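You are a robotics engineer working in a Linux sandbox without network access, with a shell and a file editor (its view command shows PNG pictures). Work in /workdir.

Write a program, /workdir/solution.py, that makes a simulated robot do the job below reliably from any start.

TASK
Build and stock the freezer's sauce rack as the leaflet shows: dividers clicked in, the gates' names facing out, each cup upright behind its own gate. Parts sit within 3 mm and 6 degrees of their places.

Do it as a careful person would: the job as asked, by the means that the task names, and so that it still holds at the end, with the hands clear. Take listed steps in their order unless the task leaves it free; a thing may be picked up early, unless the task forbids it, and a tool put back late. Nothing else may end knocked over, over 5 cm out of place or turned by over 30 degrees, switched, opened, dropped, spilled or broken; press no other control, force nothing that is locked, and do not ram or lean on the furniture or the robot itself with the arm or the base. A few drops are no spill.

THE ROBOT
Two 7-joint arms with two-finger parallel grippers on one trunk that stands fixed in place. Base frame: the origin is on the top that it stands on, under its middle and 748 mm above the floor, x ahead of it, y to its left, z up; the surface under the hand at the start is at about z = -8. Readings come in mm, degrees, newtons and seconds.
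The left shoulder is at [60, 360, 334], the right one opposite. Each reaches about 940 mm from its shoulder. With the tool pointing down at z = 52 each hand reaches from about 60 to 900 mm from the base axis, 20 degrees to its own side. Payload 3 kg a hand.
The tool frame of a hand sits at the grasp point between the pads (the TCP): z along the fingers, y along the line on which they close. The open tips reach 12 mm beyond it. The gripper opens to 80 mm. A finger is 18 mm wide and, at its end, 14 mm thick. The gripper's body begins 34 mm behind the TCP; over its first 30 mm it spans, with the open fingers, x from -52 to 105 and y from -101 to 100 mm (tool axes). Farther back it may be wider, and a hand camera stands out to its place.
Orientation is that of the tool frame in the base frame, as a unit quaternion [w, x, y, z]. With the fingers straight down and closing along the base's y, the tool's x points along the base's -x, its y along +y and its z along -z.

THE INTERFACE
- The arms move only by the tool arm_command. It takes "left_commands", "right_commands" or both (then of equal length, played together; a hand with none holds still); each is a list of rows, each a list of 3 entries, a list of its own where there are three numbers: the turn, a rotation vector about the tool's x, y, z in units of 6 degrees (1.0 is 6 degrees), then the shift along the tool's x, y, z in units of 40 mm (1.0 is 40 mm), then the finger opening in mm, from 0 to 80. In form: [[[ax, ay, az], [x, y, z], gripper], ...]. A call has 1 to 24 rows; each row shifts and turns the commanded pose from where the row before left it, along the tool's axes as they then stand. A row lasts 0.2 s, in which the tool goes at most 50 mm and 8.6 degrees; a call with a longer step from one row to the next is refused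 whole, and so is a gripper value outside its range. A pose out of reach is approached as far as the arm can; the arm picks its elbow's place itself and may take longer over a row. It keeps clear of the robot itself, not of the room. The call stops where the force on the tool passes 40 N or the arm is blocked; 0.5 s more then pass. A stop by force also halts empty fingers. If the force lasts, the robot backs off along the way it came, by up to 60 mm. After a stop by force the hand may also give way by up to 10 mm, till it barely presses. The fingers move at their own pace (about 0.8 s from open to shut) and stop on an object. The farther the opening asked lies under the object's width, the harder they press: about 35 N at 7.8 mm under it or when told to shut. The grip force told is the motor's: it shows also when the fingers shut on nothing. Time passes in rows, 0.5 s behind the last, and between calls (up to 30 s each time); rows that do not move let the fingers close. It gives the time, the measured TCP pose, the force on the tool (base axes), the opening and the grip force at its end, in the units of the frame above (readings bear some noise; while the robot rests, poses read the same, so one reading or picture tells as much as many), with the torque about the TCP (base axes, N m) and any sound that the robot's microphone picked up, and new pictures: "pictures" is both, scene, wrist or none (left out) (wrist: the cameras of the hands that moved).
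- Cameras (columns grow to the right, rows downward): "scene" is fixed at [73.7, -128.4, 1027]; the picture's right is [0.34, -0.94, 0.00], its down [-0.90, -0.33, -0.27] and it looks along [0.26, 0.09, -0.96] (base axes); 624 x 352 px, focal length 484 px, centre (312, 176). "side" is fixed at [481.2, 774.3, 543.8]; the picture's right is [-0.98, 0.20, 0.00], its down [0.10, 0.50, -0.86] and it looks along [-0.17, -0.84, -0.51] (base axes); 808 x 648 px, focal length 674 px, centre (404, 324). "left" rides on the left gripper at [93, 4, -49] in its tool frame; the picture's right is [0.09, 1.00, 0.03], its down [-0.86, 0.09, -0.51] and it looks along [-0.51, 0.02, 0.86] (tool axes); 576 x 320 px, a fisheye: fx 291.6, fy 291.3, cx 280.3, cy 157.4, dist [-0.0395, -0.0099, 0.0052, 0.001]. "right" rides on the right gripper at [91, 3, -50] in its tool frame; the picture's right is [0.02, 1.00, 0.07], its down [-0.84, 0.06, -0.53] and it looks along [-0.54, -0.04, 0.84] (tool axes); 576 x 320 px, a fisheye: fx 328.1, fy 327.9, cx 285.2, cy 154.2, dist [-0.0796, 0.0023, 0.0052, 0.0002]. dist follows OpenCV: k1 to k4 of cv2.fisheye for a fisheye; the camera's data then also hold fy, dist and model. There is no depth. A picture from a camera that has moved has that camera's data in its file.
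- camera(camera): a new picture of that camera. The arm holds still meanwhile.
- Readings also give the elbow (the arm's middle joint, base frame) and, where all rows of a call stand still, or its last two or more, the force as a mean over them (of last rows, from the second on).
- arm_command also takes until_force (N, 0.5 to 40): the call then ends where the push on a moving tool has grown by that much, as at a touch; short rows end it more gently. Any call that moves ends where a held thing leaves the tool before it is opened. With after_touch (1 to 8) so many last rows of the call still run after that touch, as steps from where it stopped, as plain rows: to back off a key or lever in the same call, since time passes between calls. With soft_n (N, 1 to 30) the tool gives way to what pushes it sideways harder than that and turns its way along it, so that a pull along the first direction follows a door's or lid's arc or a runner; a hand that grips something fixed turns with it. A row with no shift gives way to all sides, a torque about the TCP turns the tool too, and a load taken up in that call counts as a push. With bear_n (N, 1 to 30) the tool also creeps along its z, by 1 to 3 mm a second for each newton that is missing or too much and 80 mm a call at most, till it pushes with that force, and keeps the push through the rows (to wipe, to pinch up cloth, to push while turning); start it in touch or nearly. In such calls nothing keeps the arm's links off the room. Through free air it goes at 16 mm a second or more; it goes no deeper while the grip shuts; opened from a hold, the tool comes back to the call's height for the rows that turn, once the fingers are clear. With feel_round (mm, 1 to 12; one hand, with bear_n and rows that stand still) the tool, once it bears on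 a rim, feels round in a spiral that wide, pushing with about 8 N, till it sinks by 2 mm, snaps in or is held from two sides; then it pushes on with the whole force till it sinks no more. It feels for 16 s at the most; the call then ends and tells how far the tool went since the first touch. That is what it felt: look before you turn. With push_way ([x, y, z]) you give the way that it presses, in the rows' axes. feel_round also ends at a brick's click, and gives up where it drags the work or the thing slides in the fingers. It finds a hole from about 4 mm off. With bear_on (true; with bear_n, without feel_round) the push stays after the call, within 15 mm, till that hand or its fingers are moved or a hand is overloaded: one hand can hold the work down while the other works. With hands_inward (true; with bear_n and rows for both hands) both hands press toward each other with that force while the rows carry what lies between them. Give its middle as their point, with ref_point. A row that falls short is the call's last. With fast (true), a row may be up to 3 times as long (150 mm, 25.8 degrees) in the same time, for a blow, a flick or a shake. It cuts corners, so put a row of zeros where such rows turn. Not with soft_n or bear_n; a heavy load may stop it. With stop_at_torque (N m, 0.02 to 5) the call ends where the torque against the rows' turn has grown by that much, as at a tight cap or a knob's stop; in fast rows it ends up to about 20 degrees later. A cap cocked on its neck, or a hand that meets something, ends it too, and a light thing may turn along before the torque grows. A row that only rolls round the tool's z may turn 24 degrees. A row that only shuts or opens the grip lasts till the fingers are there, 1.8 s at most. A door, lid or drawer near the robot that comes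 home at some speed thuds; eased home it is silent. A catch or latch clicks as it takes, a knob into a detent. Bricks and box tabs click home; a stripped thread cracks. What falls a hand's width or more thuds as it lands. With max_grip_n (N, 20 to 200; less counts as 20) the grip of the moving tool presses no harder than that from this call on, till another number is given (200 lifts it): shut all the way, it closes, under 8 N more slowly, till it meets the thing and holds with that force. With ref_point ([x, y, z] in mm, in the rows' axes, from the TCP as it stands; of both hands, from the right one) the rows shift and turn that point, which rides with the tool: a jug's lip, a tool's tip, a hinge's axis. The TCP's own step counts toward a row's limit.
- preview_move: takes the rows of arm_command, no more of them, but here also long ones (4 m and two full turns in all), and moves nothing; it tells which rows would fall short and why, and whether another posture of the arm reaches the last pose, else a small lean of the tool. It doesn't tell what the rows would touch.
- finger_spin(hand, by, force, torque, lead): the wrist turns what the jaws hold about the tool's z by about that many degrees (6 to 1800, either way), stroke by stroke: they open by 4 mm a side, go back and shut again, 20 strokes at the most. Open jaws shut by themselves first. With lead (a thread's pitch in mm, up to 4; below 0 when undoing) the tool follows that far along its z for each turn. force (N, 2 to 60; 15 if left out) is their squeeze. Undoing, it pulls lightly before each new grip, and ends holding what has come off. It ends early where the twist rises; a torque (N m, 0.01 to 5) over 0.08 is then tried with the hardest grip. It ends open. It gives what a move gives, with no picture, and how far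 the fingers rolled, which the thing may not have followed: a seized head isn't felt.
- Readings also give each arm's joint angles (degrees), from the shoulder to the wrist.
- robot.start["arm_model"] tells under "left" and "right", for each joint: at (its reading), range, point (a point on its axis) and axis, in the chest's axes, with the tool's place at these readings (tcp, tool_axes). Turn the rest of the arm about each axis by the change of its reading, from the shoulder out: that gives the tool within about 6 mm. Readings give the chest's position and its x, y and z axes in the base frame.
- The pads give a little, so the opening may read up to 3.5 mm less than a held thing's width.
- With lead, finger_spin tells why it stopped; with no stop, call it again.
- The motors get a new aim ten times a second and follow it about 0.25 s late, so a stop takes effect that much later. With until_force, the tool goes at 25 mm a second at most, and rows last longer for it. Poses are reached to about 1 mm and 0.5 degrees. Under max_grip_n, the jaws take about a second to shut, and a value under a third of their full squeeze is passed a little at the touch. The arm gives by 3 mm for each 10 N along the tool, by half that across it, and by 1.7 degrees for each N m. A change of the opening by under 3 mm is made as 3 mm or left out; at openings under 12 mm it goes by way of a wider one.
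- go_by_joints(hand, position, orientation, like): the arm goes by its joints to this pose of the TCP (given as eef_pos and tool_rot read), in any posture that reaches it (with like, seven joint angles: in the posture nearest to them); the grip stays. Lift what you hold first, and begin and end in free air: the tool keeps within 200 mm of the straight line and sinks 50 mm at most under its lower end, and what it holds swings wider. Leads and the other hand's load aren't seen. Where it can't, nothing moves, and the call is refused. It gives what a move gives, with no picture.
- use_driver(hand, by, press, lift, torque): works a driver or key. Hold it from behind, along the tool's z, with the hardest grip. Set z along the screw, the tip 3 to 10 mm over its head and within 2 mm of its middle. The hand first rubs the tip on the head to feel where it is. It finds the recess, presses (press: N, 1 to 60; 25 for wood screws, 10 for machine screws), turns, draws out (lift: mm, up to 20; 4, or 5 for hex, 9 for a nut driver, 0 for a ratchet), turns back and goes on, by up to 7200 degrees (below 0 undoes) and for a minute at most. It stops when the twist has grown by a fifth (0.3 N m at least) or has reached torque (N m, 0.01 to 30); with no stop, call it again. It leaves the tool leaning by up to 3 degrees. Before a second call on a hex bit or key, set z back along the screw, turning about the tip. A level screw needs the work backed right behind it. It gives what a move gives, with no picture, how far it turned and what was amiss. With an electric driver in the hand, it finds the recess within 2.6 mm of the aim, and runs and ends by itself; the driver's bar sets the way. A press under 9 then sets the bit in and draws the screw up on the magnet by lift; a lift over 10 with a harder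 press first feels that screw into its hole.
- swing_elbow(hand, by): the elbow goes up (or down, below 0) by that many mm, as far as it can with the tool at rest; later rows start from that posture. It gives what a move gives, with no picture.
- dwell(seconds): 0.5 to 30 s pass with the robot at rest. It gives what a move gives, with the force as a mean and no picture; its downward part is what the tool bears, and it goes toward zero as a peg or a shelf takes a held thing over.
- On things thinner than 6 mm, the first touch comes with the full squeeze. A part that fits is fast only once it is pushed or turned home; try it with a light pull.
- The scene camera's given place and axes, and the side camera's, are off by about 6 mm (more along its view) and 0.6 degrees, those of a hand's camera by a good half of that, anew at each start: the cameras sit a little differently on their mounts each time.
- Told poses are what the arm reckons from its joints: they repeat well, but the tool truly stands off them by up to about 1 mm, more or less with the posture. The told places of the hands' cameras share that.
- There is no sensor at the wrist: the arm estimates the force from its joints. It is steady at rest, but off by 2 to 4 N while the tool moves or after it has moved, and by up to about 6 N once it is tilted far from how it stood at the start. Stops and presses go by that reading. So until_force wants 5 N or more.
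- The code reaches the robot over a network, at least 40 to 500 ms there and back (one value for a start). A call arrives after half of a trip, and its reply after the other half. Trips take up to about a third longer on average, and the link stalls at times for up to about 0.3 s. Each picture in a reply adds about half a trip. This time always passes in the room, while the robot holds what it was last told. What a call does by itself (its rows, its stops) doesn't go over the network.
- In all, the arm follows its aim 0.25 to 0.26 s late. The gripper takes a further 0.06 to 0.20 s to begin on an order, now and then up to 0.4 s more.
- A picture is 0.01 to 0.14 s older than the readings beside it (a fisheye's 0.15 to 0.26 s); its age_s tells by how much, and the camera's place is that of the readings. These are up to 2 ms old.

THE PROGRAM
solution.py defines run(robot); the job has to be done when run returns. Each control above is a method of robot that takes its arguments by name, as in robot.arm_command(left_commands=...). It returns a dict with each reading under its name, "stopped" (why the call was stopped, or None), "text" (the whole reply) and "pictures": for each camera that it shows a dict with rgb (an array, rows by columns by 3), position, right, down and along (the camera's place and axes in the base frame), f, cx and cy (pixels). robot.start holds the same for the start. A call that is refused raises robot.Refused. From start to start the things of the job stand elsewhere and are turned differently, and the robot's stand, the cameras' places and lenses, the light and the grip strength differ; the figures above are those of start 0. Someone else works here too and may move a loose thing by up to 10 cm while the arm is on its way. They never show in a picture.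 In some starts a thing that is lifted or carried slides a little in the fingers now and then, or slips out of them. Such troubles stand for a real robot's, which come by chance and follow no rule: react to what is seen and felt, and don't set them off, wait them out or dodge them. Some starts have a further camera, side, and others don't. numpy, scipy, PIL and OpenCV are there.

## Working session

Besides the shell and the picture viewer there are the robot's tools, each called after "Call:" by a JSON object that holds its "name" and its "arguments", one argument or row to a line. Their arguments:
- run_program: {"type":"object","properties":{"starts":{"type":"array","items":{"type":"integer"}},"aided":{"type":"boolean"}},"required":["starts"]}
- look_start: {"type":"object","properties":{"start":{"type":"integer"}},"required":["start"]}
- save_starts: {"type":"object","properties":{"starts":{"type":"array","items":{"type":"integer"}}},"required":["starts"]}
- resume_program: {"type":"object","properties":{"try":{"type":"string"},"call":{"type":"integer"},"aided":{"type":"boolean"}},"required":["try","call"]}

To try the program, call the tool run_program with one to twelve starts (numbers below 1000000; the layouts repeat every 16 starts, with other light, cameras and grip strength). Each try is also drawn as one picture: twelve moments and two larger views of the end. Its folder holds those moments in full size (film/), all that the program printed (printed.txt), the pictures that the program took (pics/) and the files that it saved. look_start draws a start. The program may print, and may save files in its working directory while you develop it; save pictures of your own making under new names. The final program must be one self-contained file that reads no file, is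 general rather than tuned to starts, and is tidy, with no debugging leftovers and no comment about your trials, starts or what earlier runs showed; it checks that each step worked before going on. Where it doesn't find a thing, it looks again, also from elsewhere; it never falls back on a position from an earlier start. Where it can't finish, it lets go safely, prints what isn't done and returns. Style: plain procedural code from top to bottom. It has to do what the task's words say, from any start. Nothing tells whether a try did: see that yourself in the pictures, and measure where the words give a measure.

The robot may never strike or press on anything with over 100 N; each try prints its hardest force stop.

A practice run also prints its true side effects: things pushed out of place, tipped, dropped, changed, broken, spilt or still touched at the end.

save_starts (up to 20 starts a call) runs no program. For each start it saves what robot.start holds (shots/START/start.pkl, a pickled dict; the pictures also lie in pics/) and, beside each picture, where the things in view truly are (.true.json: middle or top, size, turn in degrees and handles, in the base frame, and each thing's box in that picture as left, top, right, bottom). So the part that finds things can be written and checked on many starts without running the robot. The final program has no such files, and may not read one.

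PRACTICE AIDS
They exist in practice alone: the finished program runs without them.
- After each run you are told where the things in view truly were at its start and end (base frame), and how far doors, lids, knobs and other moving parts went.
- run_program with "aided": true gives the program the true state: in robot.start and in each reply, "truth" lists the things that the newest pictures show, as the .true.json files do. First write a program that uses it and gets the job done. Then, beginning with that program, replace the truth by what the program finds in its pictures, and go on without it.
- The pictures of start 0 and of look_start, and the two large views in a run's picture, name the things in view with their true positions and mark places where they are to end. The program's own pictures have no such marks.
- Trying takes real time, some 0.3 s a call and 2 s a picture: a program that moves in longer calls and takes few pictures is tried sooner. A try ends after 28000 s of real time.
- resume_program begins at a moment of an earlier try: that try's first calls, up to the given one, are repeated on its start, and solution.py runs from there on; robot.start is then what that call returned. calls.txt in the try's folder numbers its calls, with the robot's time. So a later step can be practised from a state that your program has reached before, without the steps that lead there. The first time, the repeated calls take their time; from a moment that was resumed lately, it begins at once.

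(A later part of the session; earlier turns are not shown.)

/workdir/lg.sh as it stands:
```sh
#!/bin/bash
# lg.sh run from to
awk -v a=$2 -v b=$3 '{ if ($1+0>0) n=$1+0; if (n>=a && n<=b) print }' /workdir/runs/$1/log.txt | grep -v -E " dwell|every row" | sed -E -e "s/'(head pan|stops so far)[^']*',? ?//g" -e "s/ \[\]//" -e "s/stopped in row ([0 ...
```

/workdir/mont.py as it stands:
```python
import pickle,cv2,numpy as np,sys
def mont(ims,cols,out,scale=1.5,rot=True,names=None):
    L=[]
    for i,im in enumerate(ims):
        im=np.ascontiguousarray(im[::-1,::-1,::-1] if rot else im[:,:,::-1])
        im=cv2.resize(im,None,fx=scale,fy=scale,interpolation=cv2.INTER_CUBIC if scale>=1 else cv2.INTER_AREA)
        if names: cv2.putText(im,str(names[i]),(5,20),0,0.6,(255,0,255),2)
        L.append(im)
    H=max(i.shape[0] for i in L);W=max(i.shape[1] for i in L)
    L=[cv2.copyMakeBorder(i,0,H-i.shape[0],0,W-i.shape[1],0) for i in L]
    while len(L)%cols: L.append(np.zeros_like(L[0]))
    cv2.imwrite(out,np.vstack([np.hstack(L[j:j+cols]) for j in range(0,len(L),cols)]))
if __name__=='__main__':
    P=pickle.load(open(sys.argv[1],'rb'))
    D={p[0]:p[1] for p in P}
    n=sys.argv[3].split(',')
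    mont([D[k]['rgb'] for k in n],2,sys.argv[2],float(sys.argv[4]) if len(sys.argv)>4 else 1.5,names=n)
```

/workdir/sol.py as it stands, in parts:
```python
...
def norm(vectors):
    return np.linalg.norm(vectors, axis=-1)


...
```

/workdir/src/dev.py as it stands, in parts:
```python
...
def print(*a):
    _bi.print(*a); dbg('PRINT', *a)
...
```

```bash
cd /workdir; cat > inhand.py <<'EOF'
import pickle,sys,numpy as np
from scipy.spatial.transform import Rotation
np.set_printoptions(suppress=True,linewidth=200,precision=1)
for run in sys.argv[1:]:
    R=pickle.load(open(f'runs/{run}/rec.pkl','rb'))['rec'];print(run);line=''
    for r in R:
        h=r['camera']
        if h not in('left','right') or r['reading'][h+'_grasp_force']<5: continue
        p=np.array(r['reading'][h+'_eef_pos']);w,x,y,z=r['reading'][h+'_tool_rot'];A=Rotation.from_quat([x,y,z,w]).as_matrix()
        t=min(r['truth'],key=lambda t:np.linalg.norm(t['centre']-p))
        line+=f"{r['n']}:{t['name'].split()[-1][:3]}{((t['centre']-p)@A).round().astype(int).tolist()} t{t['tilt']} o{r['reading'][h+'_opening']} | ".replace(', ',',')
    print(line)
EOF
python3 inhand.py 009_start0 009_start5 009_start12; ./lg.sh 009_start5 138 170; cat > show.py <<'EOF'
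import pickle,sys
from mont import mont
ims=[];N=[]
for a in sys.argv[3:]:
    run,ns=a.split(':');R={r['n']:r for r in pickle.load(open(f'runs/{run}/rec.pkl','rb'))['rec']}
    for n in ns.split(','):
        n=int(n);n=sorted(R)[n] if n<0 else n
        im=R[n]['pic']['rgb'];ims.append(im if R[n]['camera'] in('left','right') else im[::-1,::-1]);N.append(f'{run}:{n}')
mont(ims,int(sys.argv[1]),'v/a.png',float(sys.argv[2]),names=N)
EOF
```

```text
009_start0
85:div[-2,0,13] t0 o4.0 | 89:div[-1,0,14] t0 o4.0 | 107:div[-5,-1,13] t0 o4.0 | 111:div[-3,-1,13] t0 o4.0 | 129:div[-5,0,13] t0 o4.0 | 133:div[-4,-1,13] t0 o4.0 | 152:div[0,0,14] t0 o4.0 | 158:div[0,-1,14] t0 o4.0 | 177:gat[-6,0,12] t0 o4.0 | 181:gat[-5,0,13] t0 o4.0 | 199:gat[0,0,15] t0 o4.0 | 203:gat[1,0,14] t0 o4.0 | 221:gat[0,-1,24] t0 o3.1 | 225:gat[0,0,23] t0 o3.1 | 264:sto[0,0,22] t0 o4.0 | 268:sto[1,1,22] t0 o4.0 | 286:sto[-1,0,21] t0 o4.0 | 290:sto[1,1,22] t0 o4.0 | 311:sto[-1,1,22] t0 o4.0 | 315:sto[1,1,21] t0 o4.0 | 349:cup[0,0,24] t0 o52.1 | 357:cup[0,0,26] t0 o51.5 | 373:cup[-1,-1,25] t0 o52.1 | 381:cup[0,0,25] t0 o51.8 | 397:cup[0,-1,24] t0 o51.8 | 402:cup[1,0,25] t0 o51.8 | 418:cup[0,0,25] t0 o51.8 | 423:cup[0,-1,26] t0 o51.8 | 439:cup[0,-1,24] t0 o51.5 | 444:cup[0,-1,24] t0 o51.5 | 
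009_start5
85:div[0,0,13] t0 o3.7 | 89:div[0,0,14] t0 o3.7 | 107:div[0,0,14] t0 o3.7 | 111:div[0,0,13] t0 o3.7 | 129:div[-1,0,13] t0 o3.7 | 133:div[0,-1,13] t0 o3.7 | 151:div[0,0,29] t0 o2.5 | 155:div[0,0,28] t0 o2.5 | 
009_start12
86:div[0,0,13] t0 o3.9 | 93:div[1,0,13] t0 o3.9 | 112:div[1,1,12] t0 o3.9 | 119:div[1,1,13] t0 o3.9 | 137:div[-4,-1,12] t0 o3.9 | 141:div[-5,0,12] t0 o3.9 | 159:div[-3,0,13] t0 o3.9 | 163:div[-2,0,12] t0 o3.9 | 182:gat[0,1,13] t0 o3.9 | 186:gat[0,0,13] t0 o3.9 | 204:gat[0,0,14] t0 o3.9 | 208:gat[0,1,14] t0 o3.9 | 226:gat[1,0,12] t0 o3.9 | 230:gat[1,0,13] t0 o3.9 | 248:sto[0,0,31] t0 o2.8 | 252:sto[0,-1,30] t0 o2.8 | 
138 171.4 arm l fit_panel [323.2,-50.2,28.8] F [-2.0,0.9,1.6] o 11.8 0.0
139 172.8 arm l fit_panel [322.5,-49.8,104.9] F [-2.2,0.8,-1.3] o 11.8 0.1
141 camera left fit_panel
142 175.2 arm l pick_panel [322.8,-50.1,104.9] F [-2.2,0.9,-1.1] o 17.7 0.1
143 177.7 go_ l approach<pick_panel [384.1,279.4,105.1] F [-3.4,0.1,1.5] o 17.7 0.1
145 179.0 arm l pick_panel [383.9,279.3,55.7] F [-3.4,1.3,1.4] o 17.7 0.1
146 180.6 arm l pick_panel [384.1,279.3,30.8] F [-1.7,-0.9,2.3] o 17.7 0.0
147 181.6 arm l pick_panel [384.0,279.3,30.9] F [-1.7,-1.1,2.3] o 3.7 39.1
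148 183.0 arm l pick_panel [383.9,279.3,46.0] F [-2.7,-0.5,-0.3] o 3.7 0.0
149 184.2 arm l pick_panel [383.1,279.5,105.8] F [-2.3,0.2,-1.1] o 2.5 39.1
151 camera left fit_panel
152 187.8 go_ l approach [308.8,9.9,105.4] F [-0.5,1.9,-0.1] o 2.5 39.0
155 camera left fit_panel
156 190.4 arm l feel_into_slot [308.5,10.7,45.7] F [-0.4,4.9,5.3] o 2.5 38.8 ['heard: snap']
157 191.6 arm l feel_into_slot [308.5,10.8,45.6] F [-0.6,2.4,2.8] o 2.5 38.8 ["TOUCH
158 192.6 arm l feel_into_slot [308.8,9.8,49.7] F [-3.0,4.6,-6.7] o 2.5 39.3
159 193.4 arm l feel_into_slot [308.2,9.7,49.4] F [-0.5,4.7,-6.6] o 2.5 38.7
160 195.2 arm l feel_into_slot [307.4,10.2,45.4] F [-3.5,3.4,0.7] o 2.5 39.1 ["TOUCH
161 196.2 arm l feel_into_slot [307.4,9.6,49.2] F [-0.8,2.1,-7.8] o 2.5 39.1
162 197.0 arm l feel_into_slot [309.9,9.8,49.0] F [-5.8,2.1,-7.3] o 2.5 39.0
163 198.7 arm l feel_into_slot [310.4,10.7,45.6] F [-5.4,2.4,2.4] o 2.5 39.6 ["TOUCH
164 199.8 arm l feel_into_slot [311.0,9.9,49.2] F [-5.7,-0.6,-7.4] o 2.5 39.5
165 200.6 arm l feel_into_slot [309.9,9.3,49.0] F [-3.7,3.4,-6.6] o 2.5 38.7
166 202.1 arm l feel_into_slot [309.2,9.6,45.6] F [-4.5,3.9,0.7] o 2.5 38.8 ["TOUCH
167 203.1 arm l feel_into_slot [309.1,8.8,48.9] F [-3.5,2.7,-6.4] o 2.5 38.5
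168 203.9 arm l feel_into_slot [309.0,8.8,49.7] F [-2.2,-4.7,-8.3] o 2.5 38.5
169 205.7 arm l feel_into_slot [308.8,9.8,45.6] F [-3.9,-0.9,1.4] o 2.5 38.4 ["TOUCH
170 206.7 arm l feel_into_slot [308.2,11.1,48.6] F [-1.5,-4.3,-8.5] o 2.5 39.0
```

```bash
cd /workdir; cat src/p0_head.py src/p1_cam.py src/p2_arm.py
```

```text
"""Builds and stocks the sauce rack: dividers, gates, back stops, then cups.

Lengths are in mm, angles in degrees. The rack's measures below are nominal; the true ones are these
times the scale that is measured on the plate's slots.
"""
import cv2
import numpy as np
from scipy.optimize import least_squares, minimize
from scipy.spatial.transform import Rotation

HANDS = ("left", "right")
SIDE = {"left": 1, "right": -1}
OTHER = {"left": "right", "right": "left"}
UP = np.array([0.0, 0.0, 1.0])

# The plate's frame: origin in the middle gate's slot, u toward the back, v to the left.
LANE = 63.0
CROSS_SLOTS_U = (0.0, 61.0, 116.4, 171.8)
DIVIDER_SLOTS_U = (26.7, 160.3)
CUPS_U = (30.5, 85.9, 141.3)
SLOTS = np.array([[u, v * LANE, 0] for u in CROSS_SLOTS_U for v in (1, 0, -1)]
                 + [[u, v * LANE, 0] for u in DIVIDER_SLOTS_U for v in (1.5, 0.5, -0.5, -1.5)])
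SLOT_YAWS = np.array([90] * 12 + [0] * 8)
PLATE_THICKNESS = 13.3

# Length and height (without the tab) of the flat parts.
PANEL = {"divider": (200.5, 30.5), "gate": (51.5, 31.3), "stop": (51.5, 45.7)}
WALL, FOOT, TAB = 3.9, 9.5, 9.5
CUP_RADIUS, CUP_HEIGHT, LABEL_RADIUS = 26.7, 40.0, 22.0

# The arm: links in their own frames, joint ranges, and the signs of the mirrored readings.
UPPER_ARM, FOREARM, WRIST = np.array([[82.5, 0, 316], [-82.5, 0, 384], [-88, 0, 207]])
JOINT_MIN = np.array([-164, -99, -164, 6, -164, -33, -209])
JOINT_MAX = np.array([164, 99, 164, 174, 164, 179, 119])
JOINT_SIGN = {"left": np.array([-1, 1, -1, 1, -1, 1, -1]), "right": np.ones(7)}
FINGER_TIP, FINGER_THICKNESS, FINGER_WIDTH = 12.0, 14.0, 18.0

state = {}


class Unfinished(Exception):
    """A step that could not be done."""


# ---------------------------------------------------------------- geometry

def turn(axis, degrees):
    """Rotation matrices about axis 0, 1 or 2."""
    angle = np.radians(degrees)
    i, j = (axis + 1) % 3, (axis + 2) % 3
    matrix = np.zeros(np.shape(angle) + (3, 3))
    matrix[..., axis, axis] = 1
    matrix[..., i, i] = matrix[..., j, j] = np.cos(angle)
    matrix[..., j, i] = np.sin(angle)
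    matrix[..., i, j] = -np.sin(angle)
    return matrix


def norm(vectors):
    return np.linalg.norm(vectors, axis=-1)


def wrap(degrees, period=360):
    return (degrees + period / 2) % period - period / 2


def heading(yaw):
    return turn(2, yaw)[..., 0]


def yaw_of(vector):
    return np.degrees(np.arctan2(vector[1], vector[0]))


def tool_down(yaw, lean=0.0):
    """The tool with its fingers down, leaning toward the heading along which its camera looks."""
    return turn(2, yaw) @ turn(1, 180.0 - lean)


def on_plate(u, v, height=0.0):
    return state["origin"] + state["scale"] * turn(2, state["yaw"]) @ [u, v, height]


def table_z():
    return state["origin"][2] - state["scale"] * PLATE_THICKNESS


# ---------------------------------------------------------------- cameras

def lens_gain(view, angle):
    return np.polyval([*view["dist"][::-1], 1], angle ** 2)


def project(view, points):
    """Pixels of points that are given in the base frame."""
    local = (points - view["position"]) @ view["axes"].T
    radius = np.hypot(local[..., 0], local[..., 1]) + 1e-9
    angle = np.minimum(np.arctan2(radius, local[..., 2]), 1.5)
    spread = (angle * lens_gain(view, angle) if view.get("model") == "fisheye" else np.tan(angle)) / radius
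    return [view["cx"], view["cy"]] + local[..., :2] * spread[..., None] * [view["f"], view.get("fy", view["f"])]


def unproject(view, pixels, z):
    """The points at height z that these pixels show."""
    flat = (pixels - [view["cx"], view["cy"]]) / [view["f"], view.get("fy", view["f"])]
    radius = norm(flat)[..., None] + 1e-9
    angle = np.arctan(radius)
    if view.get("model") == "fisheye":
        for _ in range(15):
            angle = radius / lens_gain(view, angle)
    rays = np.concatenate([flat / radius * np.sin(angle), np.cos(angle)], -1) @ view["axes"]
    return view["position"] + rays * (z - view["position"][2]) / rays[..., 2:]


def in_picture(view, pixels):
    rows, columns = view["rgb"].shape[:2]
    return ((pixels > 1) & (pixels < [columns - 2, rows - 2])).all(-1)


def colours_at(view, points):
    """The picture's colours at a two-dimensional array of points."""
    pixels = project(view, points).astype(np.float32)
    return cv2.remap(view["rgb"], pixels, None, cv2.INTER_LINEAR, borderMode=cv2.BORDER_REPLICATE)


def level_grid(middle, half_x, half_y, step):
    x, y = np.meshgrid(np.arange(-half_x, half_x + step / 2, step),
                       np.arange(-half_y, half_y + step / 2, step), indexing="ij")
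    return middle + np.stack([x, y, np.zeros_like(x)], -1)


def remount(view, error):
    """The view with its camera shifted (error[:3]) and turned (error[3:]) in its own axes."""
    axes = Rotation.from_rotvec(error[3:], degrees=True).as_matrix().T @ view["axes"]
    return dict(view, position=view["position"] + error[:3] @ view["axes"], axes=axes)


def take_view(robot, camera):
    robot.dwell(seconds=0.5)
    picture = robot.camera(camera=camera)["pictures"][camera]
    view = dict(picture, camera=camera, rgb=picture["rgb"].astype(np.float32),
                position=np.array(picture["position"], float),
                axes=np.array([picture["right"], picture["down"], picture["along"]], float))
    return remount(view, state["mount"][camera])


# ---------------------------------------------------------------- the arms' model

def link_frames(hand, joints):
    """Origin and axes of shoulder, upper arm, elbow, wrist and tool."""
    q = np.moveaxis(joints * JOINT_SIGN[hand], -1, 0)
    shoulder = state["shoulder"][hand]
    first = turn(2, q[0])
    upper = first @ turn(1, q[1]) @ turn(2, q[2])
    elbow = shoulder + upper @ UPPER_ARM
    lower = upper @ turn(1, q[3])
    wrist = elbow + lower @ FOREARM
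    rolled = lower @ turn(2, q[4])
    bent = rolled @ turn(1, q[5])
    return [(shoulder, first), (shoulder, upper), (elbow, lower), (wrist, rolled),
            (wrist + bent @ WRIST, bent @ turn(2, q[6]))]


def postures(hand, position, axes):
    """All joint angles that give a tool pose, in small steps of the last joint."""
    last = np.arange(JOINT_MIN[6], JOINT_MAX[6], 2.0) * JOINT_SIGN[hand][6]
    q7 = np.tile(last, 2)
    bent = axes @ turn(2, -q7)
    span = position - bent @ WRIST - state["shoulder"][hand]
    a, b = norm(UPPER_ARM), norm(FOREARM)
    offset = np.arctan2(UPPER_ARM[0], UPPER_ARM[2]) - np.arctan2(FOREARM[0], FOREARM[2])
    with np.errstate(invalid="ignore"):
        q4 = np.degrees(np.arccos((norm(span) ** 2 - a * a - b * b) / (2 * a * b)) + offset)
        before = turn(1, -q4) @ UPPER_ARM + FOREARM
        after = np.einsum("nij,ni->nj", bent, span)
        q5 = np.degrees(np.arcsin(-after[:, 1] / before[:, 0]))
        q5[len(last):] = wrap(180 - q5[len(last):])
        q6 = wrap(np.degrees(np.arctan2(before[:, 0] * np.cos(np.radians(q5)), before[:, 2])
                             - np.arctan2(after[:, 0], after[:, 2])))
        upper = bent @ turn(1, -q6) @ turn(2, -q5) @ turn(1, -q4)
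        found = []
        for sign in (1, -1):
            first_three = np.degrees([np.arctan2(sign * upper[:, 1, 2], sign * upper[:, 0, 2]),
                                      sign * np.arccos(upper[:, 2, 2]),
                                      np.arctan2(sign * upper[:, 2, 1], -sign * upper[:, 2, 0])])
            found.append(np.column_stack([*first_three, q4, q5, q6, q7]) * JOINT_SIGN[hand])
    joints = np.vstack(found)
    return joints[joint_margins(joints).min(1) > 2.5]


def joint_margins(joints):
    return np.minimum(joints - JOINT_MIN, JOINT_MAX - joints)


def awkwardness(joints):
    """Grows near the joints' ends and as the elbow or forearm rolls out of the arm's plane."""
    tight = np.maximum(0, 1 - joint_margins(joints) / [40, 40, 40, 12, 25, 18, 30])
    return 20 * (tight ** 2).sum(-1) + (joints / 90) ** 2 @ [2, 8, 5, 0, 2, 0, 0]


# Spheres (link, centre, radius) that cover the arm; those of the hand come last.
SPHERES = ([(0, (0, y, 0), 66) for y in (-55, 55)] + [(1, (0, 0, z), 60) for z in (130, 220)]
           + [(2, (0, y, 0), 66) for y in (-45, 45)]
           + [(3, centre, 58) for centre in ((0, 0, -290), (0, 20, -200), (0, 65, -100), (0, 70, 0), (0, 0, 0))]
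           + [(4, (0, 0, z), 50) for z in (-235, -180, -130)] + [(4, (65, 0, -125), 25)]
           + [(4, (0, y, -62), 36) for y in (-72, -36, 0, 36, 72)] + [(4, (-30, 0, -70), 28)]
           + [(4, (93, 3, -58), 24), (4, (0, -35, -8), 20), (4, (0, 35, -8), 20)])
RADII = np.array([radius for _, _, radius in SPHERES])
OF_HAND = np.array([link == 4 for link, _, _ in SPHERES])


def sphere_centres(frames):
    return np.stack([frames[link][0] + frames[link][1] @ centre for link, centre, _ in SPHERES], -2)


def gap_to_post(points, top, radius):
    offset = points - top
    offset[..., 2] = np.maximum(offset[..., 2], 0)
    return norm(offset) - radius


def clearance(hand, joints, travelling=True):
    """How far postures stay from the room, the leaflet and the robot; travelling, also from the work."""
    frames = link_frames(hand, joints)
    centres = sphere_centres(frames)
    radii, of_hand = RADII, OF_HAND
    if travelling:
        load = frames[4][0][:, None] + state["load"][hand] @ np.swapaxes(frames[4][1], 1, 2)
        centres = np.concatenate([centres, load], 1)
        radii = np.r_[RADII, np.zeros(load.shape[1])]
        of_hand = np.r_[OF_HAND, np.ones(load.shape[1], bool)]
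    other = sphere_centres(link_frames(OTHER[hand], joint_angles(OTHER[hand])))
    foot, yaw, half_width = state["leaflet"]
    x, y, z = np.moveaxis((centres - foot) @ turn(2, yaw), -1, 0)
    gaps = [np.maximum.reduce([0.6 * z - 0.8 * x, np.abs(y) - half_width, z - 260]) - 5,
            680 - np.abs(centres[..., 1]), 460 - np.abs(centres[..., 0] - 320),
            gap_to_post(centres, [15, 0, 70], 65), gap_to_post(centres, [-20, 0, 900], 60),
            gap_to_post(centres, state["shoulder"][OTHER[hand]], 80),
            (norm(centres[:, :, None] - other) - RADII).min(-1) - 25]
    if travelling:
        gaps.append(centres[..., 2] - state["clutter_z"])
    gap = (np.minimum.reduce(gaps) - radii).min(-1)
    own = np.minimum(gap_to_post(centres[:, of_hand], state["shoulder"][hand], 70),
                     (norm(centres[:, of_hand, None] - centres[:, None, :4]) - RADII[:4]).min(-1) - 10)
    return np.minimum(gap, (own - radii[of_hand]).min(-1))


def free_legs(hand, starts, ends, least):
    """Which straight joint moves keep that much clearance."""
    starts, ends = np.broadcast_arrays(np.atleast_2d(starts), np.atleast_2d(ends))
    free = np.ones(len(starts), bool)
    for part in (1, 0.5, 0.25, 0.75, *np.arange(0.03, 1, 0.06)):
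        if free.any():
            free[free] = clearance(hand, starts[free] + part * (ends - starts)[free]) >= least
    return free


def joint_route(hand, start, goal):
    """Postures to pass on the way to the goal, the goal included; None where no way is found."""
    least = min(0, clearance(hand, np.array([start, goal])).min() - 2)
    if free_legs(hand, start, goal, least)[0]:
        return [goal]
    random = np.random.default_rng(0)
    for spread in (10, 20, 40):
        vias = start + random.uniform(0, 1, (500, 1)) * (goal - start) + random.normal(0, spread, (500, 7))
        vias = np.clip(vias, JOINT_MIN + 4, JOINT_MAX - 4)
        vias = vias[link_frames(hand, vias)[4][1][:, 2, 2] < -0.75]
        vias = vias[np.argsort(norm(vias - start) + norm(vias - goal))]
        first, last = free_legs(hand, start, vias, least), free_legs(hand, goal, vias, least)
        if (first & last).any():
            return [vias[first & last][0], goal]
        for via in vias[first][:30]:
            onward = vias[last][free_legs(hand, via, vias[last], least)]
            if len(onward):
                return [via, onward[0], goal]
    return None


def ranked_postures(hand, options):
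    """Options (cost, high pose, low pose or None) as (whole cost, option, high posture), best first."""
    ranked = []
    for option in options:
        extra, high, low = option
        joints, costs = usable_postures(hand, high, True)
        if low is not None and len(joints):
            below, below_costs = usable_postures(hand, low, False)
            change = joints[:, None] - below
            change[..., 0] += 0.9 * change[..., 2]
            change[..., 2] *= 0.3
            costs = costs + (below_costs + (norm(change) / 30) ** 4).min(1, initial=np.inf)
        costs = costs + norm(joints - joint_angles(hand)) / 100
        for branch in (joints[:, 4] < -70, np.abs(joints[:, 4]) <= 70, joints[:, 4] > 70):
            if branch.any() and costs[branch].min() < 150:
                ranked.append((extra + costs[branch].min(), option, joints[branch][costs[branch].argmin()]))
    return sorted(ranked, key=lambda entry: entry[0])


def usable_postures(hand, pose, travelling):
    joints = postures(hand, *pose)
    gaps = clearance(hand, joints, travelling)
    costs = awkwardness(joints) + 0.4 * np.maximum(0, 25 - gaps)
    return joints[gaps > 0], costs[gaps > 0]


# ---------------------------------------------------------------- moving

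def joint_angles(hand):
    return np.array(state["reading"][hand + "_joint angles"], float)


def measured_pose(hand):
    w, x, y, z = state["reading"][hand + "_tool_rot"]
    return np.array(state["reading"][hand + "_eef_pos"], float), Rotation.from_quat([x, y, z, w]).as_matrix()


def opening(hand):
    return state["reading"][hand + "_opening"]


def rows_between(start, goal, grip, step):
    shift = goal[0] - start[0]
    spin = Rotation.from_matrix(start[1].T @ goal[1]).as_rotvec(degrees=True)
    count = int(max(1, np.ceil(norm(shift) / step), np.ceil(norm(spin) / 6)))
    rows = []
    for index in range(count):
        axes = start[1] @ Rotation.from_rotvec(spin * index / count, degrees=True).as_matrix()
        rows.append([(spin / count / 6).tolist(), (shift @ axes / count / 40).tolist(), float(grip)])
    return rows


def move(robot, hand, position=None, axes=None, grip=None, step=20, **options):
    """Moves the tool in a straight line, step mm a row. Tells whether it went without a stop."""
    start = state["aim"][hand]
    goal = (start[0] if position is None else position, start[1] if axes is None else axes)
    if grip is not None:
        state["grip"][hand] = grip
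    rows = rows_between(start, goal, state["grip"][hand], step)
    for first in range(0, len(rows), 24):
        state["reading"] = robot.arm_command(**{hand + "_commands": rows[first:first + 24]}, **options)
        state["heard"] += str(state["reading"].get("heard", ""))
        if state["reading"]["stopped"] or "out of reach" in state["reading"]["text"]:
            state["aim"][hand] = measured_pose(hand)
            return False
    state["aim"][hand] = goal
    return True


def go_to_posture(robot, hand, joints):
    position, axes = link_frames(hand, joints)[4]
    x, y, z, w = Rotation.from_matrix(axes).as_quat().tolist()
    state["reading"] = robot.go_by_joints(hand=hand, position=position.tolist(), orientation=[w, x, y, z],
                                          like=joints.tolist())
    arrived = not state["reading"]["stopped"] and norm(measured_pose(hand)[0] - position) < 4
    state["aim"][hand] = (position, axes) if arrived else measured_pose(hand)
    return arrived


def travel(robot, hand, goal):
    """Brings the arm to a posture, in pieces along which the tool goes nearly straight."""
    here = joint_angles(hand)
    route = joint_route(hand, here, goal)
    if route is None:
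        return False
    while route:
        track = link_frames(hand, np.linspace(here, route[0], 9))[4][0]
        bulge = norm(track - np.linspace(track[0], track[-1], 9)).max()
        if bulge < 120 and track[:, 2].min() > track[[0, -1], 2].min() - 30:
            try:
                if not go_to_posture(robot, hand, route[0]):
                    return False
                here = route.pop(0)
                continue
            except robot.Refused:
                if norm(route[0] - here) < 15:
                    return False
        route.insert(0, (here + route[0]) / 2)
    return True


def approach(robot, hand, options):
    """Goes to the high pose of the best option whose low pose the arm can go on to, and returns that option."""
    park(robot, OTHER[hand])
    for _, option, joints in ranked_postures(hand, options)[:8]:
        if not travel(robot, hand, joints):
            continue
        if option[2] is None:
            return option
        rows = rows_between(option[1], option[2], state["grip"][hand], 20)
        if "short" not in robot.preview_move(**{hand + "_commands": rows})["text"]:
            return option
    return None


def park(robot, hand):
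    rest = np.array([-8.0, -28, 0, 140, 0, 68, -8])
    if np.abs(joint_angles(hand) - rest).max() > 5 and not travel(robot, hand, rest):
        raise Unfinished(f"the {hand} arm can't get out of the way")


def view_pose(hand, target, distance, yaw, slant):
    """The tool pose from which the hand's camera sees a target along a heading, slant degrees off the vertical."""
    place, along = state["camera_on_tool"][hand]
    axes = tool_down(yaw, slant - np.degrees(np.arctan2(-along[0], along[2])))
    return target - axes @ (place + distance * along), axes


def look(robot, hand, target, distance, yaws, slant):
    """A view of the target along one of these headings, from farther off or more steeply if it has to be."""
    options = [(back / 8 + steeper, view_pose(hand, target, distance + back, yaw, slant - steeper), None)
               for yaw in yaws for back in (0, 50, 100) for steeper in (0, 8)]
    return [take_view(robot, hand)] if approach(robot, hand, options) else []


def nearer_hand(point):
    return "left" if point[1] > 0 else "right"
```

```bash
cd /workdir; cat src/p3_plate.py src/aided_find.py
```

```text
# ---------------------------------------------------------------- the plate and the cameras' mounts

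def dark_bars(view, grid, step):
    """Middle, yaw and length of each slot-like dark mark that the view shows on a level grid."""
    grey = colours_at(view, grid).mean(-1)
    ground = cv2.medianBlur(grey.astype(np.uint8), int(8 / step) * 2 + 1)
    dark = (grey < 0.6 * ground) & in_picture(view, project(view, grid))
    count, labels, stats, _ = cv2.connectedComponentsWithStats(dark.astype(np.uint8))
    bars = []
    for label in range(1, count):
        left, top, columns, rows, area = stats[label]
        if 40 < area * step ** 2 < 220:
            box = np.s_[top:top + rows, left:left + columns]
            points = grid[box][labels[box] == label]
            spreads, directions = np.linalg.eigh(np.cov(points[:, :2].T))
            width, length = np.sqrt(12 * np.abs(spreads))
            if 22 < length < 36 and width < 7:
                bars.append([*points.mean(0), yaw_of(directions[:, 1]), length])
    return np.array(bars).reshape(-1, 5)


def match_slots(bars, slots, yaw, within):
    """Index pairs of slots and of the bars that lie on them."""
    gaps = norm(slots[:, None, :2] - bars[:, :2])
    fits = (gaps < within) & (np.abs(wrap(SLOT_YAWS[:, None] + yaw - bars[:, 3], 180)) < 12)
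    return np.nonzero(fits)


def spot_plate(view):
    """Origin, yaw and scale of the slot pattern in a view, or None."""
    bars = dark_bars(view, level_grid(np.array([350.0, 0, 8]), 300, 500, 1), 1)
    model, seen = SLOTS[:, :2] @ [1, 1j], bars[:, :2] @ [1, 1j]
    most, best = 14, None
    for bar in bars:
        for slot, flip in np.ndindex(len(SLOTS), 2):
            yaw, scale = bar[3] - SLOT_YAWS[slot] + 180 * flip, 1.0
            origin = bar[:3] - turn(2, yaw) @ SLOTS[slot]
            for within in (12, 6, 3):
                slots, marks = match_slots(bars, origin + scale * SLOTS @ turn(2, yaw).T, yaw, within)
                if len(slots) < 5:
                    break
                factor, shift = np.polyfit(model[slots], seen[marks], 1)
                origin, yaw, scale = np.array([shift.real, shift.imag, bar[2]]), np.angle(factor, True), abs(factor)
            if len(slots) > most:
                most, best = len(slots), (origin, yaw, scale)
    return best


def find_plate(robot):
    for x, y in ((330, 40), (330, -40), (330, 250), (330, -250), (450, 40), (230, -40)):
        for view in look(robot, nearer_hand((x, y)), np.array([x, y, 0.0]), 420, (0, -45, 45), 10):
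            found = spot_plate(view)
            if found:
                state["origin"], state["yaw"], state["scale"] = found
                return
    raise Unfinished("the plate wasn't found")


def slot_sightings(view):
    """The slots that a view shows whole, and their pixels."""
    bars = dark_bars(view, level_grid(on_plate(90, 0), 150, 150, 0.4), 0.4)
    if len(bars):
        bars = bars[np.abs(bars[:, 4] - np.median(bars[:, 4])) < 1.5]
    slots, marks = match_slots(bars, np.array([on_plate(*slot) for slot in SLOTS]), state["yaw"], 22)
    return slots, project(view, bars[marks, :3])


def fit_plate_and_mounts(views):
    """Adjusts the plate's pose and scale and the cameras' mounts till all views agree on the slots."""
    sightings = [(view, *slot_sightings(view)) for view in views]
    sightings = [sighting for sighting in sightings if len(sighting[1]) >= 8]
    if min(sum(view["camera"] == hand for view, _, _ in sightings) for hand in HANDS) < 4:
        return False

    def misfit(values):
        slots = values[:3] + values[4] * SLOTS @ turn(2, values[3]).T
        errors = values[5:].reshape(-1, 6)
        parts = [errors[:2] / [4, 4, 6, 0.4, 0.4, 0.4], errors[2:] / [0.3, 0.3, 0.3, 0.06, 0.06, 0.06]]
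        for (view, seen, pixels), sway in zip(sightings, errors[2:]):
            mounted = remount(view, errors[HANDS.index(view["camera"])] + sway)
            parts.append((project(mounted, slots[seen]) - pixels) / 0.25)
        return np.concatenate([part.ravel() for part in parts])

    guess = np.r_[state["origin"], state["yaw"], state["scale"], np.zeros(12 + 6 * len(sightings))]
    guess = least_squares(misfit, guess, x_scale="jac").x
    fit = least_squares(misfit, guess, x_scale="jac", loss="soft_l1", f_scale=2)
    if np.median(np.abs(fit.fun)) > 1.5:
        return False
    state["origin"], state["yaw"], state["scale"] = fit.x[:3], fit.x[3], fit.x[4]
    state["mount"].update(left=fit.x[5:11], right=fit.x[11:17])
    return True


def calibrate(robot):
    views = []
    for aside in (0, 20):
        for hand in HANDS:
            middle = on_plate(90, 0)
            outward = yaw_of(middle - state["shoulder"][hand])
            for distance, yaw, slant in ((400, -45, 10), (220, -50, 30), (230, 0, 45), (200, 40, 0),
                                         (220, 130, 30), (330, 130, 10)):
                views += look(robot, hand, middle, distance, [outward - SIDE[hand] * (yaw + aside)], slant)
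        if fit_plate_and_mounts(views):
            state["clutter_z"] = on_plate(0, 0, PANEL["stop"][1])[2] + 8
            return
    raise Unfinished("the plate's slots couldn't be measured")


# aided stand-ins
def truth(robot, word):
    r = robot.camera(camera='scene'); r2 = robot.camera(camera='side')
    T = {(t['name'], tuple(t['centre'])): t for t in r['truth'] + r2['truth']}
    return [t for t in T.values() if word in t['name']]

def survey(robot):
    views = []
    for hand in HANDS:
        views += look(robot, hand, np.array([370., SIDE[hand] * 270, 0]), 450, [0], 8)
    return views

def read_leaflet(robot):
    look(robot, 'right', np.array([560., -120, 50]), 330, [0], 30)
    yaw = yaw_of(on_plate(90, 0)) + 6
    state['leaflet'] = (turn(2, yaw) @ [515, -70, -8], yaw, 215)
    return [('red', 3), ('yellow', 1), ('green', 2)]

def find_panels(robot):
    out = []
    for t in truth(robot, ''):
        kind = t['name'].split()[-1]
        if kind == 'cup': continue
        out.append(dict(kind=kind, colour=t['name'].split()[0], foot=np.array([*t['centre'][:2], t['centre'][2] + state['scale'] * (TAB - PANEL[kind][1]) / 2]), yaw=t['yaw'] - 90 * (kind == 'divider')))
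    D = [p for p in out if p['kind'] == 'divider']; G = [p for p in out if p['kind'] != 'divider']
    c = np.mean([p['foot'] for p in G], 0) + 20 * UP; y = wrap(G[0]['yaw'] - 90, 180)
    look(robot, 'right', c, 230, [y], 38); look(robot, 'right', c, 220, [y], 0); look(robot, 'right', c, 230, [y + 180], 25)
    c = np.mean([p['foot'] for p in D], 0) + 20 * UP; y = D[0]['yaw']
    look(robot, 'left', c, 230, [y - 90, y + 90], 0); look(robot, 'left', c, 230, [y - 90, y + 90], 30); look(robot, 'left', c, 280, [y], 0)
    return out

def find_cups(robot):
    return [dict(colour=t['name'].split()[0], lid=np.array([*t['centre'][:2], table_z() + CUP_HEIGHT * state['scale']])) for t in truth(robot, 'cup')]
```

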